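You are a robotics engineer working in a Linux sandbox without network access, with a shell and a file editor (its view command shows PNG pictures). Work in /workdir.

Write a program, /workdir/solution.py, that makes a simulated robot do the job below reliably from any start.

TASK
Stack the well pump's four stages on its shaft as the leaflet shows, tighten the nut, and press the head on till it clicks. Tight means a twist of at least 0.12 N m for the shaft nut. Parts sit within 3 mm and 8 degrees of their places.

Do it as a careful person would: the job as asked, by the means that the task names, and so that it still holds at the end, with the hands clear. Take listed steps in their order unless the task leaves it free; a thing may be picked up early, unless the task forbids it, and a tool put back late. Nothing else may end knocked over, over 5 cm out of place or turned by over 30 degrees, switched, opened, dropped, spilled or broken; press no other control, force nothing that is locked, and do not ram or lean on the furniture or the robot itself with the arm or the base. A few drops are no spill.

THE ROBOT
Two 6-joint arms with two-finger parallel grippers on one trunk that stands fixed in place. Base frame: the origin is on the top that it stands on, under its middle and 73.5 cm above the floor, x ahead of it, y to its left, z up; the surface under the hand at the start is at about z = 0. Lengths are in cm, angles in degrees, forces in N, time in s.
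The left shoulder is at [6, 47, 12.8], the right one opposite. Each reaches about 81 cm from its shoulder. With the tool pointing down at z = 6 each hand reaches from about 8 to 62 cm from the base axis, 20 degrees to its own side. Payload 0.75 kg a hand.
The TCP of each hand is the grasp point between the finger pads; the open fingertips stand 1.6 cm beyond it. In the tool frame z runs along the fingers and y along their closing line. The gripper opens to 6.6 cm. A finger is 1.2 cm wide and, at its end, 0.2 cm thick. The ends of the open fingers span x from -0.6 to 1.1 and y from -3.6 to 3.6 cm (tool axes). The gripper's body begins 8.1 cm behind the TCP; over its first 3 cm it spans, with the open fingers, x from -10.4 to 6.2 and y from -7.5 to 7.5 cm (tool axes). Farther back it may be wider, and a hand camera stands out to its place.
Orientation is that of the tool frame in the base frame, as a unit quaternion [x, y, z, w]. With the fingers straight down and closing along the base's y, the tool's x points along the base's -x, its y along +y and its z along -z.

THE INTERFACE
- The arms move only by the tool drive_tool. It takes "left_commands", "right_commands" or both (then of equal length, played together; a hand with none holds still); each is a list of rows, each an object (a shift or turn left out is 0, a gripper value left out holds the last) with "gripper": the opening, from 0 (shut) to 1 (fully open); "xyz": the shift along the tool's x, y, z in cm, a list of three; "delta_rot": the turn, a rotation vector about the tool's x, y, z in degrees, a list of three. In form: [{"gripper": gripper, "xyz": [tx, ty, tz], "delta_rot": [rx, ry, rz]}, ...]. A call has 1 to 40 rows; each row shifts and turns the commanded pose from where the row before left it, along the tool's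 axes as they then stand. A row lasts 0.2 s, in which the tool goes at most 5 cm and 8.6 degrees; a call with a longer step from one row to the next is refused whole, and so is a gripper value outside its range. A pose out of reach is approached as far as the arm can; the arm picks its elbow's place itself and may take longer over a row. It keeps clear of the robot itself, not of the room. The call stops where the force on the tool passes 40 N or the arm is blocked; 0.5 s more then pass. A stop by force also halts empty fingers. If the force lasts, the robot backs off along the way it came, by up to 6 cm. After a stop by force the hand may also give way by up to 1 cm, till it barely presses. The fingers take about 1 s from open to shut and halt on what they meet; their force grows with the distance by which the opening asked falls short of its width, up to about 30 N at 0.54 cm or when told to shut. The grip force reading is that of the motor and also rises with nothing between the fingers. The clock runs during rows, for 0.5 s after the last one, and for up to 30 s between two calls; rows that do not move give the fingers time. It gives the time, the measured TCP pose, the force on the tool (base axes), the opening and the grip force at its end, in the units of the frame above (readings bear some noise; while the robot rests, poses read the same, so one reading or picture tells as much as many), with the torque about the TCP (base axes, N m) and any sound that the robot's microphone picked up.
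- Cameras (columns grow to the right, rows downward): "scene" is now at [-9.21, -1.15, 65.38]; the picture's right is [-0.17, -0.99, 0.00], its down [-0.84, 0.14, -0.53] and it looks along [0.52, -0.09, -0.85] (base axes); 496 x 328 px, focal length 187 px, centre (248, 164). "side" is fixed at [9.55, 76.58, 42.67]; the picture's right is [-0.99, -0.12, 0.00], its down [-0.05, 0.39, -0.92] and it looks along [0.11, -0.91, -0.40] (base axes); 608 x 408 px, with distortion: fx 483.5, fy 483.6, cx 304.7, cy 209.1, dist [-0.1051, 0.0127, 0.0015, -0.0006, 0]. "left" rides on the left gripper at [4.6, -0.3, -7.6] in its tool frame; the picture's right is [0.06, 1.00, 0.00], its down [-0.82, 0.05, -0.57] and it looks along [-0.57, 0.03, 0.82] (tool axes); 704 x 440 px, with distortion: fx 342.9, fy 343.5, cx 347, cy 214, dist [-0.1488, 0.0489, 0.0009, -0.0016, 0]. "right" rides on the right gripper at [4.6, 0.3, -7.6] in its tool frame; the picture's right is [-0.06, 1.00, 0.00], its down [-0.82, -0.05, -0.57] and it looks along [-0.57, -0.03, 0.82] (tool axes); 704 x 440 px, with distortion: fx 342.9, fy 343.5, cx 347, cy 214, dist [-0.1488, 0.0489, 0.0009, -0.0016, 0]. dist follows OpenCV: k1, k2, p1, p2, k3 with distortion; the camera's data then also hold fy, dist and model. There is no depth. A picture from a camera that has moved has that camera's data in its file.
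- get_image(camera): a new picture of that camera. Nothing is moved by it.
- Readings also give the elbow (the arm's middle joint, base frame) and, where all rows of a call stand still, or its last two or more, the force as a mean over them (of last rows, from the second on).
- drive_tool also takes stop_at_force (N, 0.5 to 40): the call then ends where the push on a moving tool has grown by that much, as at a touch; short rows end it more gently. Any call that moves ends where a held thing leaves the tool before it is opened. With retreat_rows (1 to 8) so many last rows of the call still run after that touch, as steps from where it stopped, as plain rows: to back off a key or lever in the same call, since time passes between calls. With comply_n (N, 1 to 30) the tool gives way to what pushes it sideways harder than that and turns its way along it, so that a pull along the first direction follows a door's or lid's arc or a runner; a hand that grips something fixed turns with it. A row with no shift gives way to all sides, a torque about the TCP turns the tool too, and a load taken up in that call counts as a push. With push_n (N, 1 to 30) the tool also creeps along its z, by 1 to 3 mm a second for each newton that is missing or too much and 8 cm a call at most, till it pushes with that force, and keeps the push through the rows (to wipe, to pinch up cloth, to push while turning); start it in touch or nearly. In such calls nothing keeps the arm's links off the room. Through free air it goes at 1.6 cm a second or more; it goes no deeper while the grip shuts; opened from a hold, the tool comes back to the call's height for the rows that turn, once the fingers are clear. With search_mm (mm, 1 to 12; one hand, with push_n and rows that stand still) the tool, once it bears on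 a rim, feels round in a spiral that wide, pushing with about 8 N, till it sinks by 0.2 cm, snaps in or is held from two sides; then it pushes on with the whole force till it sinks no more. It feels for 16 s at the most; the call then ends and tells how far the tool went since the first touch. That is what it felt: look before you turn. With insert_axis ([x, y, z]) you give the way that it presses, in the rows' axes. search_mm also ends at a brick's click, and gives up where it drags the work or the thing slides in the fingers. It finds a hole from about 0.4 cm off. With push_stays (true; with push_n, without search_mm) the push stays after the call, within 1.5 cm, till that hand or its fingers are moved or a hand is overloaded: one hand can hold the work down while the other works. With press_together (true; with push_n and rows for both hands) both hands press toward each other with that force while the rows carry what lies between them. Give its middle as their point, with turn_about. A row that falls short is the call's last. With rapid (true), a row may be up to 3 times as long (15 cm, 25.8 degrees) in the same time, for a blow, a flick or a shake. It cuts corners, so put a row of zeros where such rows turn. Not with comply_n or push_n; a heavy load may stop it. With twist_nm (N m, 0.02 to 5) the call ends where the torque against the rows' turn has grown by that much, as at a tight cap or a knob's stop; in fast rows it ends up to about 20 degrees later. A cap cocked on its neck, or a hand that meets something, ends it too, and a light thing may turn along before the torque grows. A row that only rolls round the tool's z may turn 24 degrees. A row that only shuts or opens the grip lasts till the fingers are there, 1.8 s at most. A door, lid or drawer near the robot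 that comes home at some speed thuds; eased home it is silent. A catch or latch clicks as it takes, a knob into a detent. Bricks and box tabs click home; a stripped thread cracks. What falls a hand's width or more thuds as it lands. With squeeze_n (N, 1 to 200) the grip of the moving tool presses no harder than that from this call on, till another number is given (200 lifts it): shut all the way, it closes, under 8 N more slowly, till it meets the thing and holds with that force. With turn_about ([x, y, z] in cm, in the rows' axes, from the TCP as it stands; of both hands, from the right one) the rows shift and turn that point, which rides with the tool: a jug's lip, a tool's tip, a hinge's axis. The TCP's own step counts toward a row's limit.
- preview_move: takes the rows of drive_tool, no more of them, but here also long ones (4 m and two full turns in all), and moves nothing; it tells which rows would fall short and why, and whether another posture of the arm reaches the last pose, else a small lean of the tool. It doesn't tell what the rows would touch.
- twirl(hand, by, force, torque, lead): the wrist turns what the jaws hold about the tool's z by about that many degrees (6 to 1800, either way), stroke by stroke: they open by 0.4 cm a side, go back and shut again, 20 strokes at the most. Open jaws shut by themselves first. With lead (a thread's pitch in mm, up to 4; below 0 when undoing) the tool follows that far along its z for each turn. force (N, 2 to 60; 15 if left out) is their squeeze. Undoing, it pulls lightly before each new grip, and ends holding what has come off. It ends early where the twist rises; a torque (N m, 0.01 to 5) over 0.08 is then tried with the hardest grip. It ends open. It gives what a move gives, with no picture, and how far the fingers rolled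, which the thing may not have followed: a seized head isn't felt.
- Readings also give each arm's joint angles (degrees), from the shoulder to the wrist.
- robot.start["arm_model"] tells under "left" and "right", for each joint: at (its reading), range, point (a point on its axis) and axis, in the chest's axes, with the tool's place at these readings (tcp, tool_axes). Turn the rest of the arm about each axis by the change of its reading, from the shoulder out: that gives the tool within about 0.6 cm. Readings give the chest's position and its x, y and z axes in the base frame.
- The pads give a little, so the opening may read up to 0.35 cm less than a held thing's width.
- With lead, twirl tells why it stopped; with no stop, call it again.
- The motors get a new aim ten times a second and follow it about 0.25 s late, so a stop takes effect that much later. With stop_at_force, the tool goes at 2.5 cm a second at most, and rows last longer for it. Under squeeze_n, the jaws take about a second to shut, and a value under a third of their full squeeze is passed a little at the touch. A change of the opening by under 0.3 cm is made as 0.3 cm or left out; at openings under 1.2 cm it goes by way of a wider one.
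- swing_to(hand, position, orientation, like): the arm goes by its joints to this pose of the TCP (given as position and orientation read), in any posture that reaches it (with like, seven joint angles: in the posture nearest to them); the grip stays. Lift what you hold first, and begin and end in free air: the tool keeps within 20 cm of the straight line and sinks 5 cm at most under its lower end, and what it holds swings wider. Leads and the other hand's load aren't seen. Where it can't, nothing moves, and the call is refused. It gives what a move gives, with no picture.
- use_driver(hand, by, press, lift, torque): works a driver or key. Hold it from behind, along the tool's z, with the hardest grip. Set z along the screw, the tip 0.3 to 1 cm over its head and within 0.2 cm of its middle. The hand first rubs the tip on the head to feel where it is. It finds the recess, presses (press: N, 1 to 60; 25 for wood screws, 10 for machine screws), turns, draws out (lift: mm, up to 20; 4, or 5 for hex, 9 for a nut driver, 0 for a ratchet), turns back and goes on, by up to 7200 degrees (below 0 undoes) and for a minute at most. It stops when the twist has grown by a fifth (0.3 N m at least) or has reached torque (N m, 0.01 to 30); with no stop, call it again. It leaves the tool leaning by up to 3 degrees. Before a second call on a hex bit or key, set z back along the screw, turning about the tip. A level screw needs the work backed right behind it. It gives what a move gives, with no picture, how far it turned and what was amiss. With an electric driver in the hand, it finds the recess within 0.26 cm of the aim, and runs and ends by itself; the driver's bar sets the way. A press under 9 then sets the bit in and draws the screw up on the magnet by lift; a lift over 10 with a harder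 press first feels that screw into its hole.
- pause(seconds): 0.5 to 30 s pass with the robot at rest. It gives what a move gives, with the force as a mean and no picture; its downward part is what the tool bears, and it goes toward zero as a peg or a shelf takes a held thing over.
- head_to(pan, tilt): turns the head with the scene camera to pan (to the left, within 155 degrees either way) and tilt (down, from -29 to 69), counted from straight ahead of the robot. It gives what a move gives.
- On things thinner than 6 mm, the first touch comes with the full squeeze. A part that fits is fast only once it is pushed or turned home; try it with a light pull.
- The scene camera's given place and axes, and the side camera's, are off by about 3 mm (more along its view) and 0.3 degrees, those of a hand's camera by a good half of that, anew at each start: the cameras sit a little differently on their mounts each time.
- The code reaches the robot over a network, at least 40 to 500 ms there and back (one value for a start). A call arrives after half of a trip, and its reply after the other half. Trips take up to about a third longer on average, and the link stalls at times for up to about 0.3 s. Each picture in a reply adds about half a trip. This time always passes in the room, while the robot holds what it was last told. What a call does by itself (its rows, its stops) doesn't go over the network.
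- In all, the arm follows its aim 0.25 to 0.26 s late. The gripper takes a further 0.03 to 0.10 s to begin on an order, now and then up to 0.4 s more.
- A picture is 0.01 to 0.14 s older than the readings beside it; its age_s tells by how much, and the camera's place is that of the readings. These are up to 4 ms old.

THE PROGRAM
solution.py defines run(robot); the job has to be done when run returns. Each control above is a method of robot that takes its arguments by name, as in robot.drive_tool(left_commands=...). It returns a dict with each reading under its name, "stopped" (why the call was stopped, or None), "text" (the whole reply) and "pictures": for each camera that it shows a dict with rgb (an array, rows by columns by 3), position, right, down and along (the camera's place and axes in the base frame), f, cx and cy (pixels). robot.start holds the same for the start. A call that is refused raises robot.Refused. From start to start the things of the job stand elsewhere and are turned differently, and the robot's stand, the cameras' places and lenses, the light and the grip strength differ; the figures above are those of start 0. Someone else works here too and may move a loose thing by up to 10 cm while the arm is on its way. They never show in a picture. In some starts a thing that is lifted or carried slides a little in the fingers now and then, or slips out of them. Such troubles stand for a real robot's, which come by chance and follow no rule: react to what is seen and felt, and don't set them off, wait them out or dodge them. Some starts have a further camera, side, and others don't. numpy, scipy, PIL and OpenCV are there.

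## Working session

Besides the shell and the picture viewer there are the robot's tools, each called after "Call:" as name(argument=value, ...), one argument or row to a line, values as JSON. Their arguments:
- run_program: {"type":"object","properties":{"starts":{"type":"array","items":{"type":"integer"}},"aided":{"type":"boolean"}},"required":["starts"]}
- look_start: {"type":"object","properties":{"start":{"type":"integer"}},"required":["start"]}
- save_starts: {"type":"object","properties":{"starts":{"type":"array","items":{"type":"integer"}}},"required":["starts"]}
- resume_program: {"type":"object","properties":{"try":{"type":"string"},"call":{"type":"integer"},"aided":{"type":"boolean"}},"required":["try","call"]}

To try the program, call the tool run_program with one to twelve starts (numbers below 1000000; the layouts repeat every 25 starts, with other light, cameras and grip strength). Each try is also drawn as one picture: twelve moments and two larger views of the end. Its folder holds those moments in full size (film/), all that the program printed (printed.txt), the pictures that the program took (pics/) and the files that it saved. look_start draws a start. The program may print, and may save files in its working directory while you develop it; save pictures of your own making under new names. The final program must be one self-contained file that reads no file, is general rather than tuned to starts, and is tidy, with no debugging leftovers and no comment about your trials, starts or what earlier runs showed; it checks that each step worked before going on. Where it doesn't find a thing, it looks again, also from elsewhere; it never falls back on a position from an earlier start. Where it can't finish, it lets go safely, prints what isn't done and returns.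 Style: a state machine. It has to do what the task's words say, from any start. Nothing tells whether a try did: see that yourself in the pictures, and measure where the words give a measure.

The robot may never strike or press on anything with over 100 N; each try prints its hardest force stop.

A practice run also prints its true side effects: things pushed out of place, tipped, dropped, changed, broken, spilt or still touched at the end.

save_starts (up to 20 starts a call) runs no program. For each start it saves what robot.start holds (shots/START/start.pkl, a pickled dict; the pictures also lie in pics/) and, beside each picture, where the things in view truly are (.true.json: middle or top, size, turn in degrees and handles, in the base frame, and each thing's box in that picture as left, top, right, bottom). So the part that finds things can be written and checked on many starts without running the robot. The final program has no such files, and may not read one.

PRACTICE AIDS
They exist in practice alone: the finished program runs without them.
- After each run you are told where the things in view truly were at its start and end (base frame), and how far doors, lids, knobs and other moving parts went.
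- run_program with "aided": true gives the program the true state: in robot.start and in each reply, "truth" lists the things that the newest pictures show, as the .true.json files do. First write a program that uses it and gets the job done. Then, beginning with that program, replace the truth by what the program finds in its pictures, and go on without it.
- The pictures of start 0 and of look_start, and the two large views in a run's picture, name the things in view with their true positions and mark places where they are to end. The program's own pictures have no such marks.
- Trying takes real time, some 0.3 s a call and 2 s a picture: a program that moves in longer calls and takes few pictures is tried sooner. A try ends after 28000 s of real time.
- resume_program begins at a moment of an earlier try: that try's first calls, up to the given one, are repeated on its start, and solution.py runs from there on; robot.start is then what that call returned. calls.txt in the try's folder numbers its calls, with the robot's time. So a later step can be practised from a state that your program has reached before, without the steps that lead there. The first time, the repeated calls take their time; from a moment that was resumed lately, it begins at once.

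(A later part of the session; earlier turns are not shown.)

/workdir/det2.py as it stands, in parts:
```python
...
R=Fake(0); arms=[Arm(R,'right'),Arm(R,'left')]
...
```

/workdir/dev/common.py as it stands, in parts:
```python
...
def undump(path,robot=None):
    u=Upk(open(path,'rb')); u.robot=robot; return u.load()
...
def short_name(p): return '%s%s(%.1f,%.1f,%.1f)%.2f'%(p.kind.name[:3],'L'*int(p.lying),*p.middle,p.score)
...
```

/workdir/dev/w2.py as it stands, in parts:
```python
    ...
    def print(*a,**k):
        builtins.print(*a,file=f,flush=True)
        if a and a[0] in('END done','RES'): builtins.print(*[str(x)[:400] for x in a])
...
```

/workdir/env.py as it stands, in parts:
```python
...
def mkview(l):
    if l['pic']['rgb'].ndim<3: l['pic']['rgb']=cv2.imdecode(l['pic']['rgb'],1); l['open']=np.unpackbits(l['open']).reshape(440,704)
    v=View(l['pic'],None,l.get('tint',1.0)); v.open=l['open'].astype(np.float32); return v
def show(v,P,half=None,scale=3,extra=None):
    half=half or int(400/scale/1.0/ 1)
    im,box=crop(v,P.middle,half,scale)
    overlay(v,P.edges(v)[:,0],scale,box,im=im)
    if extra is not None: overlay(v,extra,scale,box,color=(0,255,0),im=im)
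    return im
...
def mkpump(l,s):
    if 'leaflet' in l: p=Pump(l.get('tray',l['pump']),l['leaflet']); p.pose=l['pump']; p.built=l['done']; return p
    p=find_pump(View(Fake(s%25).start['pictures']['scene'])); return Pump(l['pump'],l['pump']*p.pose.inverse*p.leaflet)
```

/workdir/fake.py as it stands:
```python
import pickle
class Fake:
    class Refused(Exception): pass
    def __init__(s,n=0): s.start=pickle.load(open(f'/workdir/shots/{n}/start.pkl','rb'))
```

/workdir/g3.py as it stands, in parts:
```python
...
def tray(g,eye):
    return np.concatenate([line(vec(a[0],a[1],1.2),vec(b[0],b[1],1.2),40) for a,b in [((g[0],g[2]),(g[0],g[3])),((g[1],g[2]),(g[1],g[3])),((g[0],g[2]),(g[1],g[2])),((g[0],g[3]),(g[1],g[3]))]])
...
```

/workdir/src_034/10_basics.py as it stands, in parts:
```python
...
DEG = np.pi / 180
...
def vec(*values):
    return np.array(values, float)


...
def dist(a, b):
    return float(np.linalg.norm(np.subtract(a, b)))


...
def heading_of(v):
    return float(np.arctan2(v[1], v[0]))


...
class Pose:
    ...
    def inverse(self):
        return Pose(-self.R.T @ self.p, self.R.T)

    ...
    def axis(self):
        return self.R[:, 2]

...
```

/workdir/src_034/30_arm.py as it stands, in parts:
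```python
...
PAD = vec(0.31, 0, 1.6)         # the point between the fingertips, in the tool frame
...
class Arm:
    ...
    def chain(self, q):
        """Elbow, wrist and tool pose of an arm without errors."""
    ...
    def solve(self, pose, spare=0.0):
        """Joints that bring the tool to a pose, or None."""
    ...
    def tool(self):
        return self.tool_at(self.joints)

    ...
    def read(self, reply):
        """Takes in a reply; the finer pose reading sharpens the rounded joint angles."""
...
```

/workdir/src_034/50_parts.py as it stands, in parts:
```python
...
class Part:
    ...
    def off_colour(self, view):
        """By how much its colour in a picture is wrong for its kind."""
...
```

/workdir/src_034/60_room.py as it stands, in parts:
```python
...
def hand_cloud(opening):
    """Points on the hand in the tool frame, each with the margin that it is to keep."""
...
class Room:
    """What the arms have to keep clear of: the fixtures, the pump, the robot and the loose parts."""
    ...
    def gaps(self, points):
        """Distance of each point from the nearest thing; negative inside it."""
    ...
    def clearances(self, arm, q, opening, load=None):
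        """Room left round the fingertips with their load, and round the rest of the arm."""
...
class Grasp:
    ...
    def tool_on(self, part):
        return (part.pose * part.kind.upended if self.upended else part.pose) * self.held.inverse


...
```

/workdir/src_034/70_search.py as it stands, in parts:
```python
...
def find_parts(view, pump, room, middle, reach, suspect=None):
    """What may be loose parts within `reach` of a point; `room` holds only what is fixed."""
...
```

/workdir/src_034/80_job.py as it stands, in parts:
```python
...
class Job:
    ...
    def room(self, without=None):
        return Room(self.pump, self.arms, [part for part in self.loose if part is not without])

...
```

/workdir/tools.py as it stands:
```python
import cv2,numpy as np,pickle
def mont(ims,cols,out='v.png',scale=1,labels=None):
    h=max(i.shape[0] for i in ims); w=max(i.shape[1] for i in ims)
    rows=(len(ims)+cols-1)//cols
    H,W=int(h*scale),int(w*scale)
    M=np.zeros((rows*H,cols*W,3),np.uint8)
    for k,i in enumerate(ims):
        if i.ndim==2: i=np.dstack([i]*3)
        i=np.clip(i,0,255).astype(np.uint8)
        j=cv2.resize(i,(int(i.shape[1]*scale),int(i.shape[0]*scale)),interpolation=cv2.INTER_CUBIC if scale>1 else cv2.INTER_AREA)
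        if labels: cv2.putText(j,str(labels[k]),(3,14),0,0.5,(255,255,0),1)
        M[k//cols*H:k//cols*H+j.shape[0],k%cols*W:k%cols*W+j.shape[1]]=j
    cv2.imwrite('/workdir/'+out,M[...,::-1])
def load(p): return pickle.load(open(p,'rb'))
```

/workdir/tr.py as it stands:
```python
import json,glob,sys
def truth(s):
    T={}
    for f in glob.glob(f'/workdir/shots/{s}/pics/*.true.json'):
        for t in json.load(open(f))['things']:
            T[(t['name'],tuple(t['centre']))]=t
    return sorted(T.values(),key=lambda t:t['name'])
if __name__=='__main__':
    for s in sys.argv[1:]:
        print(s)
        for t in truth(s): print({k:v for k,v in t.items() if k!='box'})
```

```bash
cd /workdir; cat src/40_pump.py
```

```text
# ---------------------------------------------------------------- the pump

TRAY, TRAY_TOP = vec(16.35, 43.85), 1.2         # half sizes
PLATE, PLATE_FOOT, PLATE_TOP = vec(5.5, 7.0), 1.37, 2.3
BOLT, BOLT_TOP = vec(4.3, 5.8), 2.74
BARREL, BASE_SHOULDER = 3.0, 5.2                # radius of the stack and where it begins
HEX_TOP, SHAFT_TOP = 16.4, 18.2
CORNERS = np.array([[1, 1], [-1, 1], [-1, -1], [1, -1]])
LEAFLET_HALF_WIDTH, LEAFLET_LENGTH, LEAFLET_LEAN = 21.3, 30.2, 30 * DEG
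# Blocks in the tray's frame: x, y, half length, half width, rounding, height.
TRAY_FLOORS = ([(0, 0, *TRAY, 0, TRAY_TOP), (-3, 31.5, 1.3, 0.4, 0, 2.0)]
               + [(x, y, 0, 0, 1.2, 1.8) for x in (-10, -0.8) for y in (14, 23.2)])
TRAY_UPRIGHTS = [(0, y, 4.5, 0, 0.5, 4.8) for y in (-43.1, 43.1)] + [(8.8, y, 0, 0, 0.5, 1.9) for y in (12, 17, 22, 27)]


def beside(points, blocks):
    """Level distance of each point from each block; negative within it."""
    beyond = np.abs(points[:, None, :2] - blocks[:, :2]) - blocks[:, 2:4]
    return np.hypot(*np.maximum(beyond, 0).T).T + np.minimum(beyond.max(2), 0) - blocks[:, 4]


def plate_outline(eye, count):
    """Contour of the pump's plate: of each side the lower edge if the eye faces it, else the upper."""
    sides = []
    for a, b in zip(CORNERS, np.roll(CORNERS, -1, 0)):
        out = (a + b) / 2
        z = PLATE_FOOT if out @ eye[:2] > np.abs(out) @ PLATE else PLATE_TOP
        a, b = np.r_[a * PLATE, z], np.r_[b * PLATE, z]
        sides.append(line(0.96 * a + 0.04 * b, 0.04 * a + 0.96 * b, count))
    return np.concatenate(sides)


class Pump:
    """The pump as far as it is built: the landmark that ties both arms to one frame.

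    It is light and stands loose, at first in the middle of its tray, with the leaflet behind.
    """

    def __init__(self, pose, leaflet):
        self.pose = self.tray = pose
        self.leaflet = leaflet              # the middle of the leaflet's foot
        self.built = 0                      # number of parts that are in place

    def at(self, z):
        return self.pose.p + z * UP

    @property
    def shoulder(self):
        """Height of the barrel's rim."""
        return max([BASE_SHOULDER] + [seat + kind.wall for kind, seat in STACK[:self.built] if kind.radius == BARREL])

    def on_tray(self, point):
        """How far a point lies within the edges of the tray; negative if off it."""
        return np.min(TRAY - np.abs(self.tray.inverse(point)[..., :2]), -1)

    def before_leaflet(self, points):
        """How far points lie in front of the leaflet or beside it."""
        x, y, z = self.leaflet.inverse(points).T
        return np.maximum(z * np.sin(LEAFLET_LEAN) - x * np.cos(LEAFLET_LEAN), np.abs(y) - LEAFLET_HALF_WIDTH) - 0.3

    @property
    def floors(self):
        """The blocks that parts may rest on."""
        return np.array(TRAY_FLOORS + [(*self.tray.inverse(self.pose.p)[:2], *PLATE, 0, PLATE_TOP)])

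    @property
    def uprights(self):
        """The other blocks: pegs, handles, bolts, barrel and shaft."""
        own = [(np.r_[BOLT * corner, 0], 0.5, BOLT_TOP) for corner in CORNERS]
        own += [(np.zeros(3), BARREL, self.shoulder + 0.4), (np.zeros(3), 0.58, SHAFT_TOP)]
        return np.array(TRAY_UPRIGHTS + [self.post(self.pose(p), radius, height) for p, radius, height in own])

    def post(self, point, radius, height):
        return *self.tray.inverse(point)[:2], 0, 0, radius, height

    def floor_at(self, point, reach):
        """Height of the highest floor within reach of a point."""
        floors = self.floors
        return floors[beside(self.tray.inverse([point]), floors)[0] < reach, 5].max(initial=0.0)

    def plate_edges(self, eye):
        edges = np.concatenate([plate_outline(eye, 20)]
                               + [arc(0.36, BOLT_TOP, 8, heading_of(-eye), 4.4, BOLT * c) for c in CORNERS])
        return unhidden(edges, eye, [(BARREL + 0.3, 0, self.shoulder + 1.8), (0.9, 0, SHAFT_TOP + 0.3)])

    def rim_edges(self, eye):
        return unhidden(arc(BARREL, self.shoulder, 32, heading_of(-eye), 3.8), eye, [(0.9, 0, SHAFT_TOP + 0.3)])

    @staticmethod
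    def tip_edges(eye):
        return np.r_[arc(0.32, SHAFT_TOP, 14, heading_of(-eye), 2.4),
                     flanks(0.385, SHAFT_TOP - 1.2, SHAFT_TOP - 0.15, eye, 12)]

    def round_edges(self, eye):
        """The edges that stay as they are when the pump turns: barrel, uppermost parts and shaft."""
        parts = STACK[:self.built][-3:]
        top = max([self.shoulder + 0.5] + [seat + kind.height for kind, seat in parts])
        solids = [(kind.radius - 0.05, seat, seat + kind.wall - 0.1) for kind, seat in parts]
        rings = [arc(radius, seat + z, int(10 + 8 * radius))
                 for kind, seat in parts for radius, z in kind.rings if 0.6 < radius < BARREL - 0.1]
        edges = np.concatenate([self.rim_edges(eye), flanks(BARREL, PLATE_TOP + 1, self.shoulder, eye, 16)] + rings)
        edges = unhidden(edges, eye, solids + [(0.6, 0, HEX_TOP), (0.45, 0, SHAFT_TOP)])
        if top < HEX_TOP - 1:
            across = 0.577 * np.cos(wrap(heading_of(eye) + np.pi / 2, 60 * DEG))
            edges = np.r_[edges, flanks(across, top + 0.3, HEX_TOP - 0.3, eye, 16)]
        return np.r_[edges, self.tip_edges(eye)] if top < SHAFT_TOP else edges

    def plate_tint(self, view):
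        """The colour in which a picture shows the grey plate, scaled to a mean of one."""
        pixels = view.project(self.pose(arc(4.6, PLATE_TOP, 80)[:, 0]))
        colour = np.median(view.sample(view.rgb, pixels)[view.shows(pixels)], 0) + 1
        return colour / colour.mean()

    def find_tip(self, view, held):
        """Where the shaft's axis meets the table, by what a held part leaves in sight of the tip."""
        edges = self.pose(self.tip_edges(self.pose.inverse(view.pose.p)))
        edges = edges[~held.hides(edges[:, 0], view)]
        if len(edges) < 12:
            return self.pose.p
        fit = view.fit(lambda x: view.pose.inverse(edges + x), np.zeros(3), (0.08, 0.08, 0.04), (4, 3, 2, 2))
        return self.pose.p + fit.x * vec(1, 1, 0) if fit.support > 0.6 else self.pose.p

    def follow(self, view, reach, cover=None):
        """Finds the pump again within `reach` of where it stood; `cover` is a cylinder that may hide some of it."""
        def outline(pose, *sets):
            eye = pose.inverse(view.pose.p)
            edges = unhidden(np.concatenate([edges(eye) for edges in sets]), eye, [cover] if cover else [])
            return edges[view.shows(view.project(pose(edges[:, 0])))] if len(edges) else edges

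        def best(poses, edges, blur, bias):
            scores = view.match(np.array([(view.pose.inverse * pose)(edges) for pose in poses]), blur, 0.04)
            return poses[np.argmax(scores - bias)]
        pose = self.pose
        for radius, step, blur in ([(reach, 0.3, 3)] if reach > 2 else []) + [(min(reach, 1.5), 0.1, 2)]:
            shifts, edges = level_shifts(radius, step), outline(pose, self.round_edges, self.plate_edges)
            if len(edges) < 20:
                return False
            bias = 0.05 * np.sqrt(np.linalg.norm(shifts, axis=1))
            pose = best([pose.shifted(shift) for shift in shifts], edges, blur, bias)
        edges, turns = outline(pose, self.plate_edges), DEG * np.arange(-24, 25)
        if len(edges) > 15 and reach > 1:
            pose = best([pose * Pose(np.zeros(3), rot_z(a)) for a in turns], edges, 2, 0.1 * np.sqrt(np.abs(turns)))
        edges = outline(pose, self.round_edges, self.plate_edges)
        if len(edges) < 20:
            return False

        def placed(x):
            return pose.nudged(vec(*x[:3], 0, 0, x[3]))
        fit = view.fit(lambda x: (view.pose.inverse * placed(x))(edges), np.zeros(4), (0.06, 0.06, 0.03, 0.5 * DEG))
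        if fit.support < 0.35 + 10 / max(fit.seen, 1):
            return False
        self.pose = placed(fit.x * vec(1, 1, 0, 1))
        return True

    def sight(self, arm, view, doubt):
        """Measures the camera's pose against the pump, looking `doubt` radians round the expected one."""
        camera, x = view.pose, np.zeros(6)
        eye = self.pose.inverse(camera.p)
        edges = self.pose(np.r_[self.plate_edges(eye), self.rim_edges(eye)])
        if view.shows(view.project(edges[:, 0])).sum() < 50:
            return False
        if doubt > 0.5 * DEG:
            steps, rolls = np.arange(-doubt, doubt, 0.5 * DEG), np.linspace(-doubt, doubt, 5) * 0.7
            turns = np.stack(np.meshgrid(steps, steps, rolls), -1).reshape(-1, 3)
            local = camera.inverse(edges[::2])
            scores = view.match(np.einsum("pkj,nji->npki", local, Rotation.from_rotvec(turns).as_matrix()), 2.5, 0.04)
            x[3:] = camera.R @ turns[np.argmax(scores)]
        spread = np.r_[[doubt * 12] * 3, [doubt] * 3]
        fit = view.fit(lambda z: camera.nudged(z).inverse(edges), x, spread,
                       (7, 5, 4, 3, 2, 2, 1.5) if doubt > 0.5 * DEG else (3, 2, 2, 1.5))
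        if fit.support < 0.6 or fit.seen < 50:
            return False
        view.pose = camera.nudged(fit.x)
        anchored = np.linalg.solve(fit.information + 1e-4 * np.eye(6), fit.x / spread ** 2)
        arm.learn(view, camera.nudged(fit.x + anchored), fit.information)
        return True


def find_on_table(view, outline, guess, reach):
    """The pose of an outline that stands within `reach` of a guess, or None."""
    shifts = level_shifts(reach, 0.25)
    guess = guess.shifted(shifts[np.argmax(view.match(view.pose.inverse(guess(outline) + shifts[:, None, None]), 1, 0.1))])

    def placed(x):
        return guess.nudged(vec(x[0], x[1], 0, 0, 0, x[2]))
    fit = view.fit(lambda x: view.pose.inverse(placed(x)(outline)), np.zeros(3), (1, 1, 0.1), (2, 1.5, 1.5))
    return placed(fit.x) if fit.support > 0.6 else None


def find_pump(view):
    """The pump's dark plate on the wooden tray and the leaflet behind it in a scene picture, or None."""
    cell = 0.25
    xs, ys = np.arange(8, 64, cell), np.arange(-75, 75, cell)
    grid = np.stack([*np.meshgrid(xs, ys), np.full((len(ys), len(xs)), TRAY_TOP)], -1)
    red, _, blue = np.moveaxis(view.sample(view.light, view.project(grid)) + 0.03, -1, 0)
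    warmth = np.log(red / blue)
    warmth -= np.percentile(warmth[red > 0.25], 25)         # as against the grey of the table
    wood = cv2.morphologyEx(((warmth > 0.3) & (red > 0.25)).astype(np.uint8), cv2.MORPH_OPEN, np.ones((13, 13)))
    count, labels, stats, _ = cv2.connectedComponentsWithStats(wood)
    if count < 2:
        return None
    wood = labels == 1 + np.argmax(stats[1:, cv2.CC_STAT_AREA])
    box = cv2.boxPoints(cv2.minAreaRect(grid[wood][:, :2].astype(np.float32))).astype(float)
    tray = Pose(np.r_[box.mean(0), 0], rot_z(wrap(heading_of(box[1] - box[0]), np.pi / 2)))
    half = np.abs(tray.inverse(np.c_[box, np.zeros(4)])[0, :2])
    on_tray = np.all(np.abs(tray.inverse(grid)[..., :2]) < half - 1, -1)
    dark = (on_tray & (warmth < 0.25) & (red < 0.55 * np.median(red[wood]))).astype(np.float32)
    share = cv2.blur(dark, tuple((2 * PLATE / cell).astype(int)))
    if share.max() < 0.4 or half.prod() < 0.4 * TRAY.prod():
        return None
    guess = Pose(grid.reshape(-1, 3)[np.argmax(share)] * vec(1, 1, 0), tray.R)
    pump = find_on_table(view, plate_outline(guess.inverse(view.pose.p), 16), guess, 3.5)
    if pump is None:
        return None
    side, top = vec(0, LEAFLET_HALF_WIDTH, 0), rot_y(LEAFLET_LEAN) @ (LEAFLET_LENGTH * UP)
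    sheet = np.r_[line(-side, side, 40), line(side, side + top, 24), line(-side, top - side, 24)]
    leaflet = find_on_table(view, sheet, pump * Pose(vec(TRAY[0] + 4, 0, 0)), 10)
    return leaflet and Pump(pump, leaflet)
```

```bash
cd /workdir; export OMP_NUM_THREADS=1; cat > q40.py <<'E'
exec(open('/workdir/env.py').read())
ims=[]
for r,ns in (('401',(359,444)),('409',(348,365))):
    L=undump('runs/034_start%s/log.pkl'%r)
    print('RES',[(l['n'],l['state']) for l in L if 340<l['n']<450])
    for n in ns:
        l=[l for l in L if l['n']<=n][-1]; v=mkview(l); ims.append(v.rgb)
cv2.imwrite('v.png',np.vstack([np.hstack(ims[:2]),np.hstack(ims[2:])])[...,::-1])
E
python3 q40.py | grep RES
```

```text
RES [(357, 'check'), (359, 'inspect'), (362, 'survey'), (364, 'survey'), (366, 'survey'), (368, 'survey'), (370, 'survey'), (372, 'survey'), (374, 'survey'), (376, 'survey'), (378, 'survey'), (380, 'survey'), (382, 'survey'), (384, 'survey'), (386, 'survey'), (388, 'survey'), (390, 'survey'), (393, 'survey'), (395, 'survey'), (397, 'survey'), (399, 'survey'), (401, 'survey'), (403, 'survey'), (405, 'survey'), (407, 'survey'), (409, 'survey'), (411, 'survey'), (413, 'survey'), (415, 'survey'), (417, 'survey'), (419, 'survey'), (421, 'survey'), (423, 'survey'), (426, 'survey'), (428, 'survey'), (430, 'survey'), (432, 'survey'), (434, 'survey'), (436, 'survey'), (438, 'survey'), (440, 'survey'), (442, 'survey'), (444, 'inspect'), (446, 'inspect'), (448, 'inspect')]
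RES [(346, 'check'), (348, 'inspect'), (360, 'survey'), (363, 'survey'), (365, 'inspect'), (367, 'survey'), (369, 'survey'), (371, 'survey'), (373, 'survey'), (375, 'survey'), (377, 'survey'), (379, 'survey'), (381, 'survey'), (384, 'survey'), (387, 'survey'), (389, 'survey'), (391, 'survey'), (393, 'survey'), (395, 'survey'), (397, 'survey'), (399, 'survey'), (401, 'survey'), (403, 'survey'), (405, 'survey'), (408, 'survey'), (410, 'survey'), (412, 'survey'), (414, 'survey'), (416, 'survey'), (418, 'survey'), (420, 'survey'), (422, 'survey'), (424, 'survey'), (426, 'survey'), (428, 'survey'), (430, 'survey'), (432, 'survey'), (434, 'survey'), (436, 'survey'), (438, 'survey'), (441, 'survey'), (443, 'survey'), (445, 'survey'), (447, 'survey'), (449, 'survey')]
```

View /workdir/v.png

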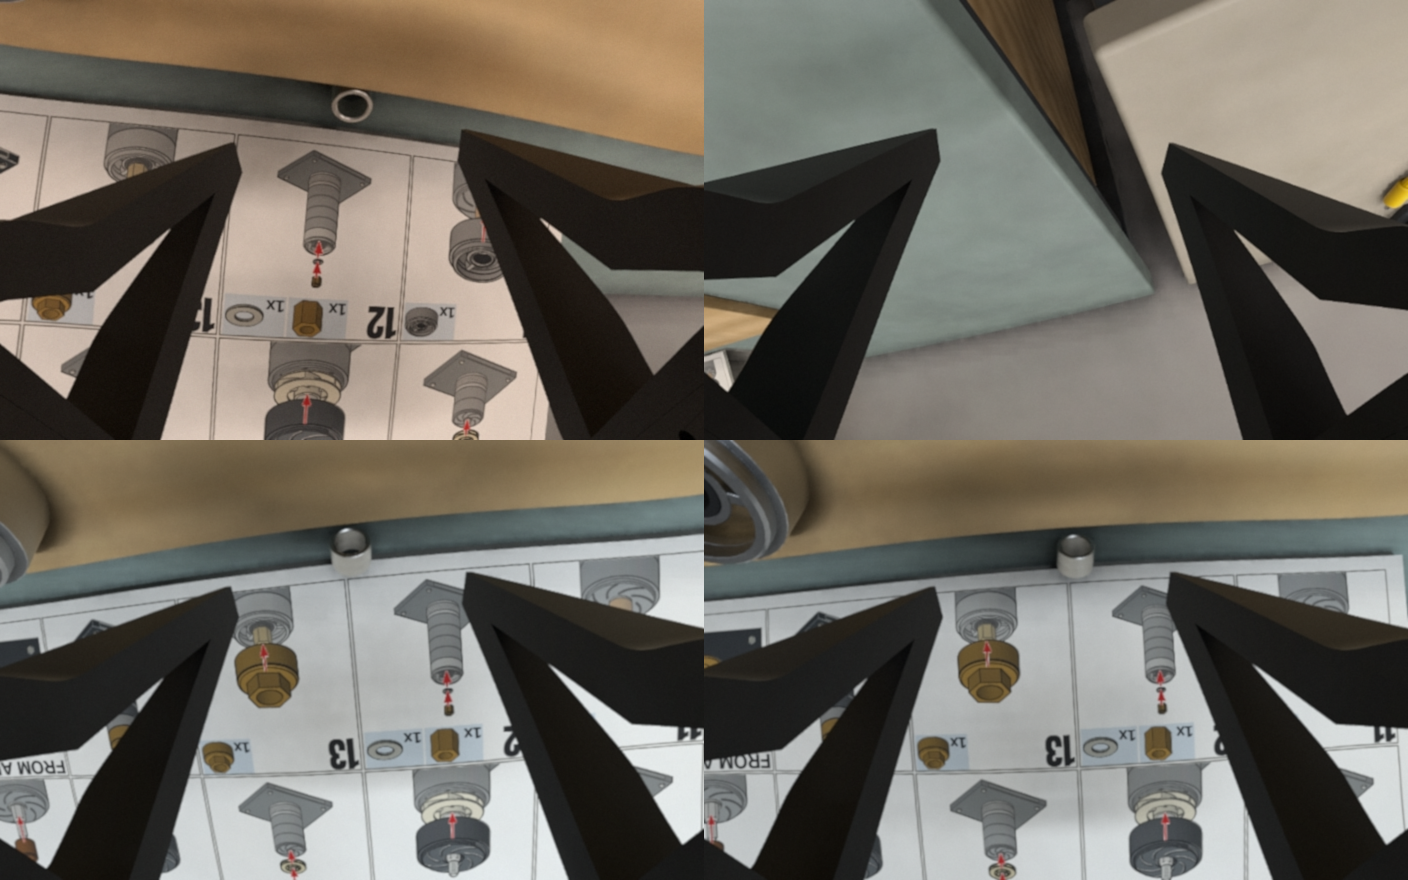

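```bash
cd /workdir; export OMP_NUM_THREADS=1; cat src/20_view.py; cat > q41.py <<'E'
exec(open('/workdir/env.py').read())
ims=[]
for r,ns in (('401',(359,)),('409',(348,360,363,365))):
    L=undump('runs/034_start%s/log.pkl'%r)
    for n in ns:
        l=[l for l in L if l['n']<=n][-1]; v=mkview(l); pump=mkpump(l,int(r)); P=Part(l['part'].kind,l['part'].pose)
        print('RES pump',pump.tray.p.round(2),'leaflet',pump.tray.inverse(pump.leaflet.p).round(2),heading_of((pump.tray.inverse*pump.leaflet).R[:,0])/DEG,'tint',l['tint'])
        T=pump.tray(vec(52.6,-1.3,0.6)-vec(35.2,-10,0)) if r=='401' else pump.tray(vec(53.6,-5.6,0.8)-vec(35.2,-10,0))
        F=find_parts(v,pump,Room(pump,arms,[]),T,4,P)
        print('RES',r,n,'true',T.round(2),'cam',v.pose.p.round(1),[ (short_name(q),round(q.off_colour(v),2)) for q in F],'suspect',short_name(P),round(P.off_colour(v),2))
        v=mkview(l)
        ims.append(cv2.resize(show(v,F[0] if F else P,40,5),(400,400)))
cv2.imwrite('v.png',np.hstack(ims)[...,::-1])
E
python3 q41.py | grep RES; cat dbg.py | head -40
```

```text
# ---------------------------------------------------------------- pictures

@dataclass
class Fit:
    x: np.ndarray
    information: np.ndarray
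    support: float          # share of the visible outline that lies on an edge
    seen: int               # number of outline points in view


class View:
    """A picture with its lens and its camera's pose; measures outlines against its edges."""

    def __init__(self, picture, pose=None, tint=1.0):
        self.rgb = np.asarray(picture["rgb"])
        self.focal = vec(picture["f"], picture.get("fy", picture["f"]))
        self.centre = vec(picture["cx"], picture["cy"])
        self.lens = np.asarray(picture.get("dist", np.zeros(5)), float)
        axes = np.array([picture["right"], picture["down"], picture["along"]], float).T
        self.pose = pose or Pose(np.array(picture["position"], float), axes)
        self.open = np.zeros(self.rgb.shape[:2], np.float32)
        self.open[3:-3, 3:-3] = 1
        self.light = self.rgb * np.float32(0.65 / tint / np.percentile(self.rgb.max(2), 90))
        self.slopes = {}

    def pixels(self, points):
        """Pixels of points given in the camera's frame."""
        depth = np.maximum(points[..., 2], 1e-3)
        x, y = np.clip(points[..., 0] / depth, -2, 2), np.clip(points[..., 1] / depth, -2, 2)
        k, rr = self.lens, x * x + y * y
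        gain = 1 + rr * (k[0] + rr * (k[1] + rr * k[4]))
        return np.stack([x * gain + 2 * k[2] * x * y + k[3] * (rr + 2 * x * x),
                         y * gain + k[2] * (rr + 2 * y * y) + 2 * k[3] * x * y], -1) * self.focal + self.centre

    def project(self, points):
        return self.pixels(self.pose.inverse(points))

    def ground(self, pixels, z):
        """The world points at height z that these pixels show."""
        matrix = np.array([[self.focal[0], 0, self.centre[0]], [0, self.focal[1], self.centre[1]], [0, 0, 1]])
        flat = cv2.undistortPoints(np.reshape(pixels, (-1, 1, 2)).astype(float), matrix, self.lens)[:, 0]
        rays = np.c_[flat, np.ones(len(flat))] @ self.pose.R.T
        return self.pose.p + rays * ((z - self.pose.p[2]) / np.minimum(rays[:, 2:], -1e-3))

    @staticmethod
    def sample(image, pixels):
        shape = pixels.shape[:-1]
        where = pixels.reshape(shape[0], -1, 2).astype(np.float32)
        return cv2.remap(image, where, None, cv2.INTER_LINEAR).reshape(shape + image.shape[2:])

    def shows(self, pixels):
        return self.sample(self.open, pixels) > 0.99

    def mask(self, points):
        """Leaves out what lies within the hull of some world points."""
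        local = self.pose.inverse(points)
        if np.any(local[:, 2] > 1):
            cv2.fillConvexPoly(self.open, cv2.convexHull(self.pixels(local[local[:, 2] > 1]).round().astype(np.int32)), 0)

    def slope(self, pixels, blur):
        """Colour gradients along x and y, and the gain that evens out dark and bright places."""
        if blur not in self.slopes:
            soft = cv2.GaussianBlur(self.light, (0, 0), blur)
            self.slopes[blur] = [cv2.Scharr(soft, -1, 1, 0), cv2.Scharr(soft, -1, 0, 1),
                                 np.float32(np.hypot(blur, 1) / 80) / np.sqrt(soft.mean(2) + 0.01)]
        return [self.sample(g, pixels) for g in self.slopes[blur]]

    @staticmethod
    def normals(pixels):
        return unit(pixels[..., 1, :] - pixels[..., 0, :])[..., ::-1] * vec(1, -1)

    def match(self, outlines, blur=1.5, scale=0.02):
        """How well each of many outlines [m, n, 2, 3] (camera frame) lies along edges, 0 to 1."""
        scores = []
        for first in range(0, len(outlines), 2000):
            pixels = self.pixels(outlines[first:first + 2000].astype(np.float32))
            n, at = self.normals(pixels).astype(np.float32), pixels[..., 0, :]
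            gx, gy, gain = self.slope(at, blur)
            across = gain * np.linalg.norm(gx * n[..., :1] + gy * n[..., 1:], axis=-1)
            along = gain * np.linalg.norm(gx * n[..., 1:] - gy * n[..., :1], axis=-1)
            visible = self.shows(at)
            value = np.maximum(across - along, 0) / (across + scale) * visible
            scores.append(value.sum(1) / np.maximum(visible.sum(1), 0.6 * visible.shape[1]))
        return np.concatenate(scores)

    def nearest_edges(self, at, n, reach):
        """Distance along n to the best edge within reach, and that edge's strength."""
        t = np.arange(-reach - 1, reach + 1.01, 0.5)
        gx, gy, gain = self.slope(at[:, None] + t[:, None] * n[:, None], 0.7)
        s = np.linalg.norm(gx * n[:, None, :1] + gy * n[:, None, 1:], axis=-1)
        peaks = np.zeros_like(s)
        peaks[:, 2:-2] = (gain * s)[:, 2:-2] * (s[:, 2:-2] >= s[:, 1:-3]) * (s[:, 2:-2] > s[:, 3:-1])
        best = np.clip(np.argmax(peaks * np.exp(-(t / reach) ** 2), 1), 2, len(t) - 3)
        rows = np.arange(len(at))
        a, b, c = s[rows, best - 2], s[rows, best], s[rows, best + 2]
        return t[best] + np.clip(0.5 * (a - c) / np.minimum(a - 2 * b + c, -1e-6), -0.5, 0.5), peaks[rows, best]

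    def fit(self, outline, x, spread, reaches=(4, 3, 2, 2, 1.5), faint=0.01):
        """Moves outline(x) (camera frame) onto the edges; x is expected within `spread` of zero."""
        x, prior = np.array(x, float), np.diag(np.asarray(spread, float) ** -2)
        for reach in reaches:
            pixels = self.pixels(outline(x))
            at, n = pixels[:, 0], self.normals(pixels)
            visible = self.shows(at)
            gap, strength = self.nearest_edges(at, n, reach)
            _, J = jacobian(lambda z: (self.pixels(outline(z)[:, 0]) * n).sum(1), x)
            trust = visible * (strength > faint) * strength / (strength + faint) / 0.5 ** 2
            step = np.zeros(len(x))
            for width in (reach / 2, reach / 4, reach / 4):
                weight = trust / (1 + ((gap - J @ step) / width) ** 2) ** 1.5
                information = J.T @ (J * weight[:, None])
                step = np.linalg.solve(information + prior, J.T @ (weight * gap) - prior @ x)
            x += step
        hits = (trust > 0) & (np.abs(gap - J @ step) < 0.7)
        return Fit(x, information, hits.sum() / max(visible.sum(), 1), int(visible.sum()))


RES pump [35.84 -9.18  0.  ] leaflet [19.93 -0.06  0.  ] -0.40657295345814926 tint [1.02237609 0.98867046 0.9848636 ]
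RES 401 359 true [53.16 -0.32  0.6 ] cam [44.4 -2.6 12.2] [('spa(53.2,-0.3,0.7)0.56', np.float64(0.0))] suspect spa(53.4,-0.3,0.6)0.35 0.0
RES pump [35.29 -9.67  0.  ] leaflet [19.67  0.07  0.  ] -0.032657473040432906 tint [0.91296277 0.99778566 1.08983946]
RES 409 348 true [53.71 -5.33  0.8 ] cam [42.8 -4.5 10.1] [('spaL(53.7,-5.3,0.7)0.37', np.float64(0.0))] suspect spaL(53.7,-5.3,0.7)0.37 0.0
RES pump [35.29 -9.67  0.  ] leaflet [19.67  0.07  0.  ] -0.032657473040432906 tint [0.92705167 1.         1.0718845 ]
RES 409 360 true [53.71 -5.33  0.8 ] cam [28.6  3.5 27.8] [('spaL(53.7,-5.4,0.7)0.39', np.float64(0.0))] suspect spaL(53.7,-5.4,0.7)0.39 0.0
RES pump [35.29 -9.67  0.  ] leaflet [19.67  0.07  0.  ] -0.032657473040432906 tint [0.91296277 0.99778566 1.08983946]
RES 409 363 true [53.71 -5.33  0.8 ] cam [ 50.4 -14.8  18. ] [('spaL(52.4,-5.5,0.8)0.40', np.float64(0.0))] suspect spaL(52.6,-5.3,0.7)0.31 0.0
RES pump [35.29 -9.67  0.  ] leaflet [19.67  0.07  0.  ] -0.032657473040432906 tint [0.91296277 0.99778566 1.08983946]
RES 409 365 true [53.71 -5.33  0.8 ] cam [42.8 -5.9 12.2] [('spaL(53.4,-5.3,0.8)0.51', np.float64(0.0)), ('spaL(53.1,-6.7,0.8)0.37', np.float64(0.07))] suspect spaL(52.4,-5.6,2.0)0.23 0.0
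import cv2,numpy as np
def overlay(view,pts,scale=3,box=None,color=(255,0,0),im=None,pad=25):
    uv=view.project(pts) if pts.shape[-1]==3 else pts
    uv=uv.reshape(-1,2)
    H,W=view.rgb.shape[:2]
    if box is None:
        lo=np.clip(uv.min(0)-pad,0,[W-10,H-10]).astype(int); hi=np.clip(uv.max(0)+pad,10,[W,H]).astype(int); box=(*lo,*hi)
    if im is None: im=cv2.resize(view.rgb[box[1]:box[3],box[0]:box[2]],None,fx=scale,fy=scale,interpolation=cv2.INTER_CUBIC)
    for p in (uv-box[:2]+.5)*scale-.5:
        if np.all(np.abs(p)<1e4): cv2.circle(im,(int(p[0]*16),int(p[1]*16)),16,color,-1,cv2.LINE_AA,4)
    return im
def crop(view,p,half,scale):
    c=view.project(np.array([p]))[0].round().astype(int)
    big=cv2.copyMakeBorder(view.rgb,400,400,400,400,0)
    c=np.clip(c,-400+half,[view.rgb.shape[1]+400-half,view.rgb.shape[0]+400-half])
    box=(c[0]-half,c[1]-half,c[0]+half,c[1]+half)
    return cv2.resize(big[box[1]+400:box[3]+400,box[0]+400:box[2]+400],None,fx=scale,fy=scale,interpolation=cv2.INTER_CUBIC),box
```

View /workdir/v.png

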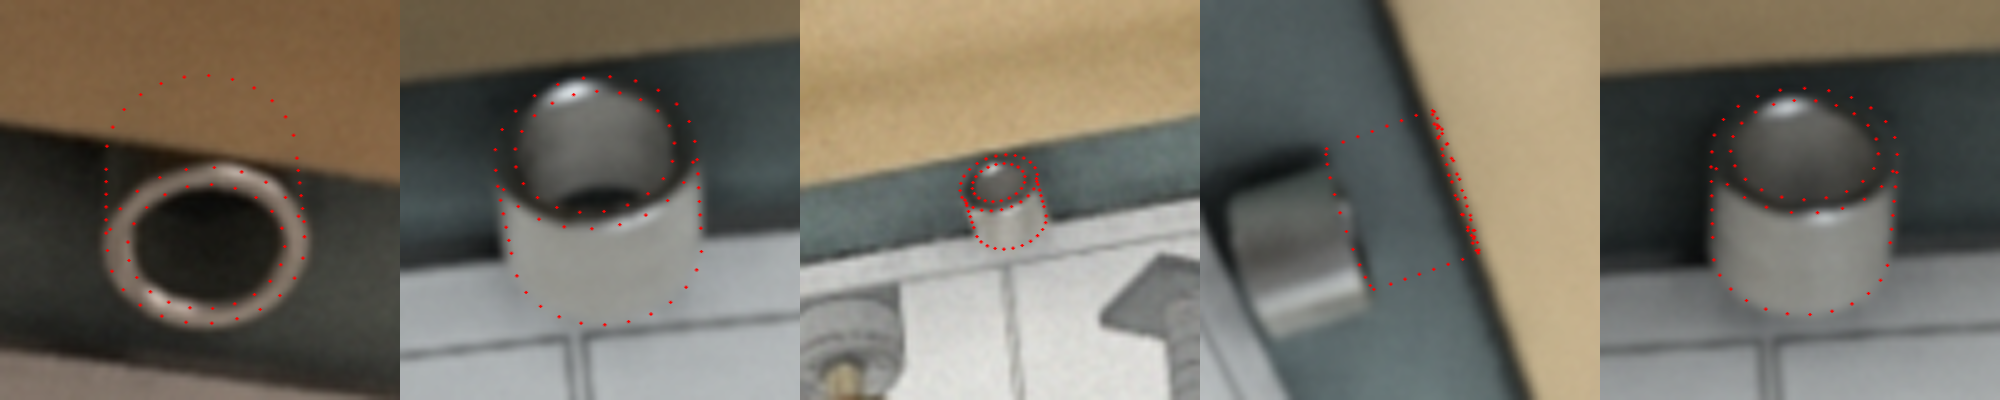

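```bash
cd /workdir; export OMP_NUM_THREADS=1; ls runs/034_start409 | head -80 | tr '\n' ' '; sed -n 345,358p runs/034_start409/calls.txt | cut -c1-420; grep -h -B3 -A3 "spacer .* mid \[5[23]" runs/0{29,30,34}*/log.txt | grep -E "spacer|Step|open" | cut -c1-150
```

```text
calls.txt ck_0031_survey_0.pkl ck_0090_choose_0.pkl ck_0092_pick_0.pkl ck_0099_lower_0.pkl ck_0117_choose_1.pkl ck_0119_pick_1.pkl ck_0126_lower_1.pkl ck_0143_choose_2.pkl ck_0146_pick_2.pkl ck_0152_lower_2.pkl ck_0171_choose_3.pkl ck_0174_pick_3.pkl ck_0181_lower_3.pkl ck_0196_choose_4.pkl ck_0198_pick_4.pkl ck_0206_lower_4.pkl ck_0221_choose_5.pkl ck_0223_pick_5.pkl ck_0229_lower_5.pkl ck_0250_choose_6.pkl ck_0252_pick_6.pkl ck_0260_lower_6.pkl ck_0273_choose_7.pkl ck_0276_pick_7.pkl ck_0283_lower_7.pkl ck_0302_choose_8.pkl ck_0305_pick_8.pkl ck_0311_lower_8.pkl ck_0325_choose_9.pkl ck_0327_pick_9.pkl ck_0333_lower_9.pkl ck_0346_choose_10.pkl ck_0348_pick_10.pkl ck_0353_recover_10.pkl ck_0357_survey_10.pkl ck_0363_choose_10.pkl ck_0365_choose_10.pkl ck_0365_survey_10.pkl ck_0462_choose_10.pkl ck_0464_choose_10.pkl ck_0464_survey_10.pkl ck_0470_pick_10.pkl ck_0475_recover_10.pkl ck_0479_choose_10.pkl ck_0479_survey_10.pkl ck_0485_survey_10.pkl ck_0497_choose_10.pkl ck_0503_survey_10.pkl ck_0511_choose_10.pkl ck_0515_pick_10.pkl ck_0519_recover_10.pkl ck_0523_choose_10.pkl ck_0523_survey_10.pkl ck_0529_choose_10.pkl ck_0529_survey_10.pkl ck_0537_pick_10.pkl film film.png log.pkl log.txt pics printed.txt solution.py 345 758.8 s drive_tool
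346 759.3 s get_image
347 764.5 s drive_tool
348 764.9 s get_image
349 768.7 s drive_tool
350 770.1 s drive_tool
351 771.4 s drive_tool
352 772.9 s drive_tool
353 775.4 s drive_tool
354 776.9 s drive_tool
355 778.1 s drive_tool
356 779.4 s drive_tool
357 782.0 s drive_tool
358 786.9 s drive_tool
   spacer right mid [53.77 -3.37  0.76] yaw 87 lean 89.9 sc 0.48 tooltilt -59
   open 1.49 force 25.7 pad in part [-0.    0.35  0.58]
   spacer left mid [53.63  3.22  0.73] yaw 91 lean 89.7 sc 0.40 tooltilt -59
   open 1.52 force 30.1 pad in part [-0.    0.22  0.62]
   spacer left mid [53.37 17.97  0.57] yaw -0 lean 0.1 sc 0.46 tooltilt 36
   open 1.49 force 32.1 pad in part [0.29 0.   0.77]
Step 11, spacer: it is not where it was
   spacer right mid [53.36 -0.31  0.6 ] yaw -0 lean 0.1 sc 0.35 tooltilt 22
Step 11, spacer: it is not where it was
   spacer left mid [53.3  72.56  0.82] yaw 176 lean 89.4 sc 0.07 tooltilt -66
   spacer right mid [53.24 -3.08  0.73] yaw 87 lean 90.0 sc 0.39 tooltilt -59
   open 1.49 force 32.3 pad in part [-0.    0.17  0.57]
   spacer right mid [53.68 -5.27  0.72] yaw 88 lean 89.7 sc 0.37 tooltilt -59
Step 11, spacer: the fingers met something beside it
   open 2.7 force 0.0 pad in part [-0.   0.3  0.6]
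Step 11, spacer: this arm cannot take it
   spacer right mid [53.42 -5.29  0.85] yaw -93 lean 89.9 sc 0.51 tooltilt -66
Step 11, spacer: it cannot be reached
   spacer left mid [53.37  2.94  0.83] yaw 91 lean 90.0 sc 0.52 tooltilt -59
   open 1.52 force 26.3 pad in part [-0.    0.25  0.5 ]
```

```bash
cd /workdir; export OMP_NUM_THREADS=1; cat > q42.py <<'E'
exec(open('/workdir/env.py').read())
R=Fake(9)
j,_,_=undump('runs/034_start409/ck_0348_pick_10.pkl',R); j2,_,_=undump('runs/034_start409/ck_0353_recover_10.pkl',R)
g=j.grasp; tool=g.tool_on(j.part); a=j2.arm; room=j.room(j.part); pump=j.pump
print('RES goal pad',pump.tray.inverse(tool(PAD)).round(2),'axis',tool.axis.round(2),'y',tool.R[:,1].round(2),'x',tool.R[:,0].round(2))
print('RES got pad',pump.tray.inverse(a.tool(PAD)).round(2),'axis',a.tool.axis.round(2),'q',(a.joints/DEG).round(1),'miss',((a.target-a.joints)/DEG).round(2),'F',a.reply['right_ft_force'],a.reply['right_moment'])
print('RES',a.reply['text'][:300]); q=a.solve(tool)
print('RES clear goal',room.clearances(a,q,g.opening),'got',room.clearances(a,a.joints,g.opening),'stretch',dist(a.chain(q)[1],a.shoulder))
for nm,t in(('goal',tool),('got',a.tool)):
    c=hand_cloud(2.7); P=t(c[:,:3]); gp=room.gaps(P)
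    for i in np.argsort(gp-c[:,3])[:3]: print('RES',nm,c[i].round(1),pump.tray.inverse(P[i]).round(2),gp[i].round(2))
    b=np.where(c[:,2]<-5)[0]
    for i in b[np.argsort(gp[b])[:3]]: print('RES  body',nm,c[i].round(1),pump.tray.inverse(P[i]).round(2),gp[i].round(2))
print('RES',[short_name(p) for p in j.loose])
E
python3 q42.py | grep RES; ls runs/034_start409/film
```

```text
RES goal pad [18.37  4.46  0.42] axis [ 0.52 -0.01 -0.85] y [0.03 1.   0.  ] x [-0.85  0.02 -0.52]
RES got pad [18.29  4.92  1.14] axis [ 0.53  0.   -0.85] q [ 48.7  49.5  56.1 -28.6  56.   62. ] miss [-0.26  0.77 -0.29 -0.03  0.64 -0.34] F [-3.0, -3.9, 0.8] [0.02, 0.01, 0.03]
RES t: 775.4
RES clear goal (np.float64(0.18633771095669505), np.float64(0.9047635520656065)) got (np.float64(0.7733603390576272), np.float64(1.227723482626609)) stretch 56.061546941615525
RES goal [ 0.8 -1.6  1.6  0. ] [17.95  2.85  0.19] 0.19
RES goal [ 0.8 -1.4  1.6  0. ] [17.96  3.12  0.19] 0.19
RES goal [0.8 1.6 1.6 0. ] [18.02  6.09  0.19] 0.19
RES  body goal [ 3.  -7.5 -7.9  0.7] [10.96 -2.87  7.13] 3.56
RES  body goal [ 6.2 -0.9 -7.3  0.7] [8.69 3.79 4.96] 3.76
RES  body goal [ 6.2  0.  -7.3  0.7] [8.71 4.69 4.96] 3.76
RES got [ 1.  -2.1  0.4  0.1] [17.01  2.82  1.72] 0.84
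RES got [ 1.  -1.5  0.4  0.1] [17.02  3.46  1.73] 0.86
RES got [1.  1.5 0.4 0.1] [17.08  6.4   1.79] 0.93
RES  body got [  2.5  -3.  -22.    0.7] [ 3.89  1.84 19.95] 4.14
RES  body got [ 3.  -7.5 -7.9  0.7] [10.84 -2.56  7.64] 4.15
RES  body got [ 6.2 -0.9 -7.3  0.7] [8.57 4.12 5.56] 4.36
RES ['nut(27.8,-44.7,2.0)0.66', 'spaL(53.7,-5.3,0.7)0.37', 'dif(34.4,-49.8,2.5)0.67', 'hea(32.2,-35.4,3.1)0.66', 'spi(47.1,-17.1,2.5)0.62', 'bus(27.5,29.8,2.0)0.85', 'was(32.5,21.8,2.1)0.92']
00_0s.png
01_34s.png
02_89s.png
03_135s.png
04_199s.png
05_309s.png
06_433s.png
07_675s.png
08_792s.png
09_930s.png
10_1151s.png
11_1277s.png
```

```bash
cd /workdir; export OMP_NUM_THREADS=1; cat tr.py; ls shots/1 shots/1/pics; ls -la runs/0{24,29,30,32,34}*/log.pkl | awk '{print $5,$9}' | wc -l; du -sh runs; df -h . | tail -1; cat src/10_basics.py
```

```text
import json,glob,sys
def truth(s):
    T={}
    for f in glob.glob(f'/workdir/shots/{s}/pics/*.true.json'):
        for t in json.load(open(f))['things']:
            T[(t['name'],tuple(t['centre']))]=t
    return sorted(T.values(),key=lambda t:t['name'])
if __name__=='__main__':
    for s in sys.argv[1:]:
        print(s)
        for t in truth(s): print({k:v for k,v in t.items() if k!='box'})
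shots/1:
pics
start.pkl

shots/1/pics:
000_left.json
000_left.png
000_left.true.json
000_right.json
000_right.png
000_right.true.json
000_scene.json
000_scene.png
000_scene.true.json
000_side.json
000_side.png
000_side.true.json
58
8.3G	runs
/dev/vda        252G   10G   72G  13% /
"""Builds the four-stage well pump: stacks the parts, tightens the nut, presses the head on.

Lengths are in cm and angles in radians unless a name says otherwise.  The world frame is the
base frame as tied to the pump: each arm is calibrated against the pump with its own camera.
"""
from contextlib import suppress
from dataclasses import dataclass, field, replace
from functools import lru_cache

import cv2
import numpy as np
from scipy.spatial.transform import Rotation

DEG = np.pi / 180
UP = np.array([0.0, 0.0, 1.0])


class Trouble(Exception):
    """A step did not work."""


class Stopped(Trouble):
    """The robot ended a move early."""


# ---------------------------------------------------------------- geometry

def vec(*values):
    return np.array(values, float)


def unit(v):
    return v / np.maximum(np.linalg.norm(v, axis=-1, keepdims=True), 1e-12)


def dist(a, b):
    return float(np.linalg.norm(np.subtract(a, b)))


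def wrap(angle, period=2 * np.pi):
    return (angle + period / 2) % period - period / 2


def rot_x(a):
    return np.array([[1, 0, 0], [0, np.cos(a), -np.sin(a)], [0, np.sin(a), np.cos(a)]])


def rot_y(a):
    return np.array([[np.cos(a), 0, np.sin(a)], [0, 1, 0], [-np.sin(a), 0, np.cos(a)]])


def rot_z(a):
    return np.array([[np.cos(a), -np.sin(a), 0], [np.sin(a), np.cos(a), 0], [0, 0, 1]])


def rot(v):
    return cv2.Rodrigues(np.asarray(v, float))[0]


def rot_vector(R):
    return Rotation.from_matrix(R).as_rotvec()


def turn_onto(a, b):
    """The least rotation that takes direction a to direction b."""
    axis = np.cross(a, b)
    return rot(unit(axis) * np.arctan2(np.linalg.norm(axis), a @ b))


def heading_of(v):
    return float(np.arctan2(v[1], v[0]))


def hand_axes(heading, tilt):
    """Tool axes with the fingers pointing down and leaning by `tilt` toward `heading`."""
    return rot_z(heading) @ rot_y(np.pi - tilt)


@dataclass
class Pose:
    p: np.ndarray
    R: np.ndarray = field(default_factory=lambda: np.eye(3))

    def __mul__(self, other):
        return Pose(self.p + self.R @ other.p, self.R @ other.R)

    def __call__(self, points):
        return np.asarray(points, float) @ self.R.T + self.p

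    @property
    def inverse(self):
        return Pose(-self.R.T @ self.p, self.R.T)

    @property
    def axis(self):
        return self.R[:, 2]

    def shifted(self, by):
        return Pose(self.p + by, self.R)

    def nudged(self, x):
        """Shifted by x[:3] and turned by x[3:6], both in the axes of the outer frame."""
        return Pose(self.p + x[:3], rot(x[3:6]) @ self.R)

    def offset_from(self, other):
        return np.r_[self.p - other.p, rot_vector(self.R @ other.R.T)]


def turn_between(a, b):
    return np.arccos(np.clip((np.sum(a.R * b.R) - 1) / 2, -1, 1))


def jacobian(function, x, step=1e-5):
    y = function(x)
    return y, np.stack([(function(x + step * e) - y) / step for e in np.eye(len(x))], -1)


def level_shifts(reach, step):
    """Horizontal shifts on a grid within a circle."""
    steps = step * np.arange(-int(reach / step), int(reach / step) + 1)
    shifts = np.stack(np.meshgrid(steps, steps, [0]), -1).reshape(-1, 3)
    return shifts[np.linalg.norm(shifts, axis=1) <= reach]


# Outlines are arrays [n, 2, 3]: a point on an edge and a second one just along that edge.

def arc(radius, z, count=36, middle=0.0, span=2 * np.pi, centre=(0, 0)):
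    a = middle + span * ((np.arange(count) + 0.5) / count - 0.5)
    a = np.stack([a, a + 0.01], 1)
    return np.stack([centre[0] + radius * np.cos(a), centre[1] + radius * np.sin(a), z + 0 * a], -1)


def line(a, b, count=12):
    t = (np.arange(count) + 0.5) / count
    return np.asarray(a, float) + np.stack([t, t + 1e-3], 1)[..., None] * np.subtract(b, a)


def hexagon(flats, z, count=6):
    """A hexagon with a corner on the x axis; the ends of its sides are left out."""
    c = [rot_z(k * 60 * DEG) @ vec(flats / np.sqrt(3), 0, z) for k in range(7)]
    return np.concatenate([line(0.9 * a + 0.1 * b, 0.1 * a + 0.9 * b, count) for a, b in zip(c, c[1:])])


def flanks(radius, low, high, eye, count=8):
    """The two straight sides of a cylinder round the z axis, as seen from `eye`."""
    spread = np.arccos(min(radius / max(np.hypot(*eye[:2]), 1e-6), 1))
    feet = [rot_z(heading_of(eye) + s * spread) @ vec(radius, 0, 0) for s in (-1, 1)]
    return np.concatenate([line(f + low * UP, f + high * UP, count) for f in feet])


def cylinder(radius, low, high, centre=(0, 0)):
    """Points round the two ends of an upright cylinder."""
    return np.concatenate([arc(radius, z, 16, centre=centre)[:, 0] for z in (low, high)])


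def unhidden(edges, eye, cylinders):
    """An outline without what some cylinders (radius, low, high) round the z axis hide from `eye`."""
    for shape in cylinders:
        edges = edges[~behind_cylinder(edges[:, 0], eye, *shape)]
    return edges


def behind_cylinder(points, eye, radius, low, high):
    """Which points a cylinder round the z axis hides from `eye`."""
    ray = eye - points
    a = np.maximum((ray[:, :2] ** 2).sum(1), 1e-9)
    b = (ray[:, :2] * points[:, :2]).sum(1) / a
    root = b * b - ((points[:, :2] ** 2).sum(1) - radius ** 2) / a
    half = np.sqrt(np.maximum(root, 0))
    caps = (vec(low, high)[:, None] - points[:, 2]) / np.where(np.abs(ray[:, 2]) < 1e-6, 1e-6, ray[:, 2])
    enter = np.maximum(np.maximum(-b - half, caps.min(0)), 0.01)
    return (root > 0) & (enter < np.minimum(np.minimum(-b + half, caps.max(0)), 1))
```

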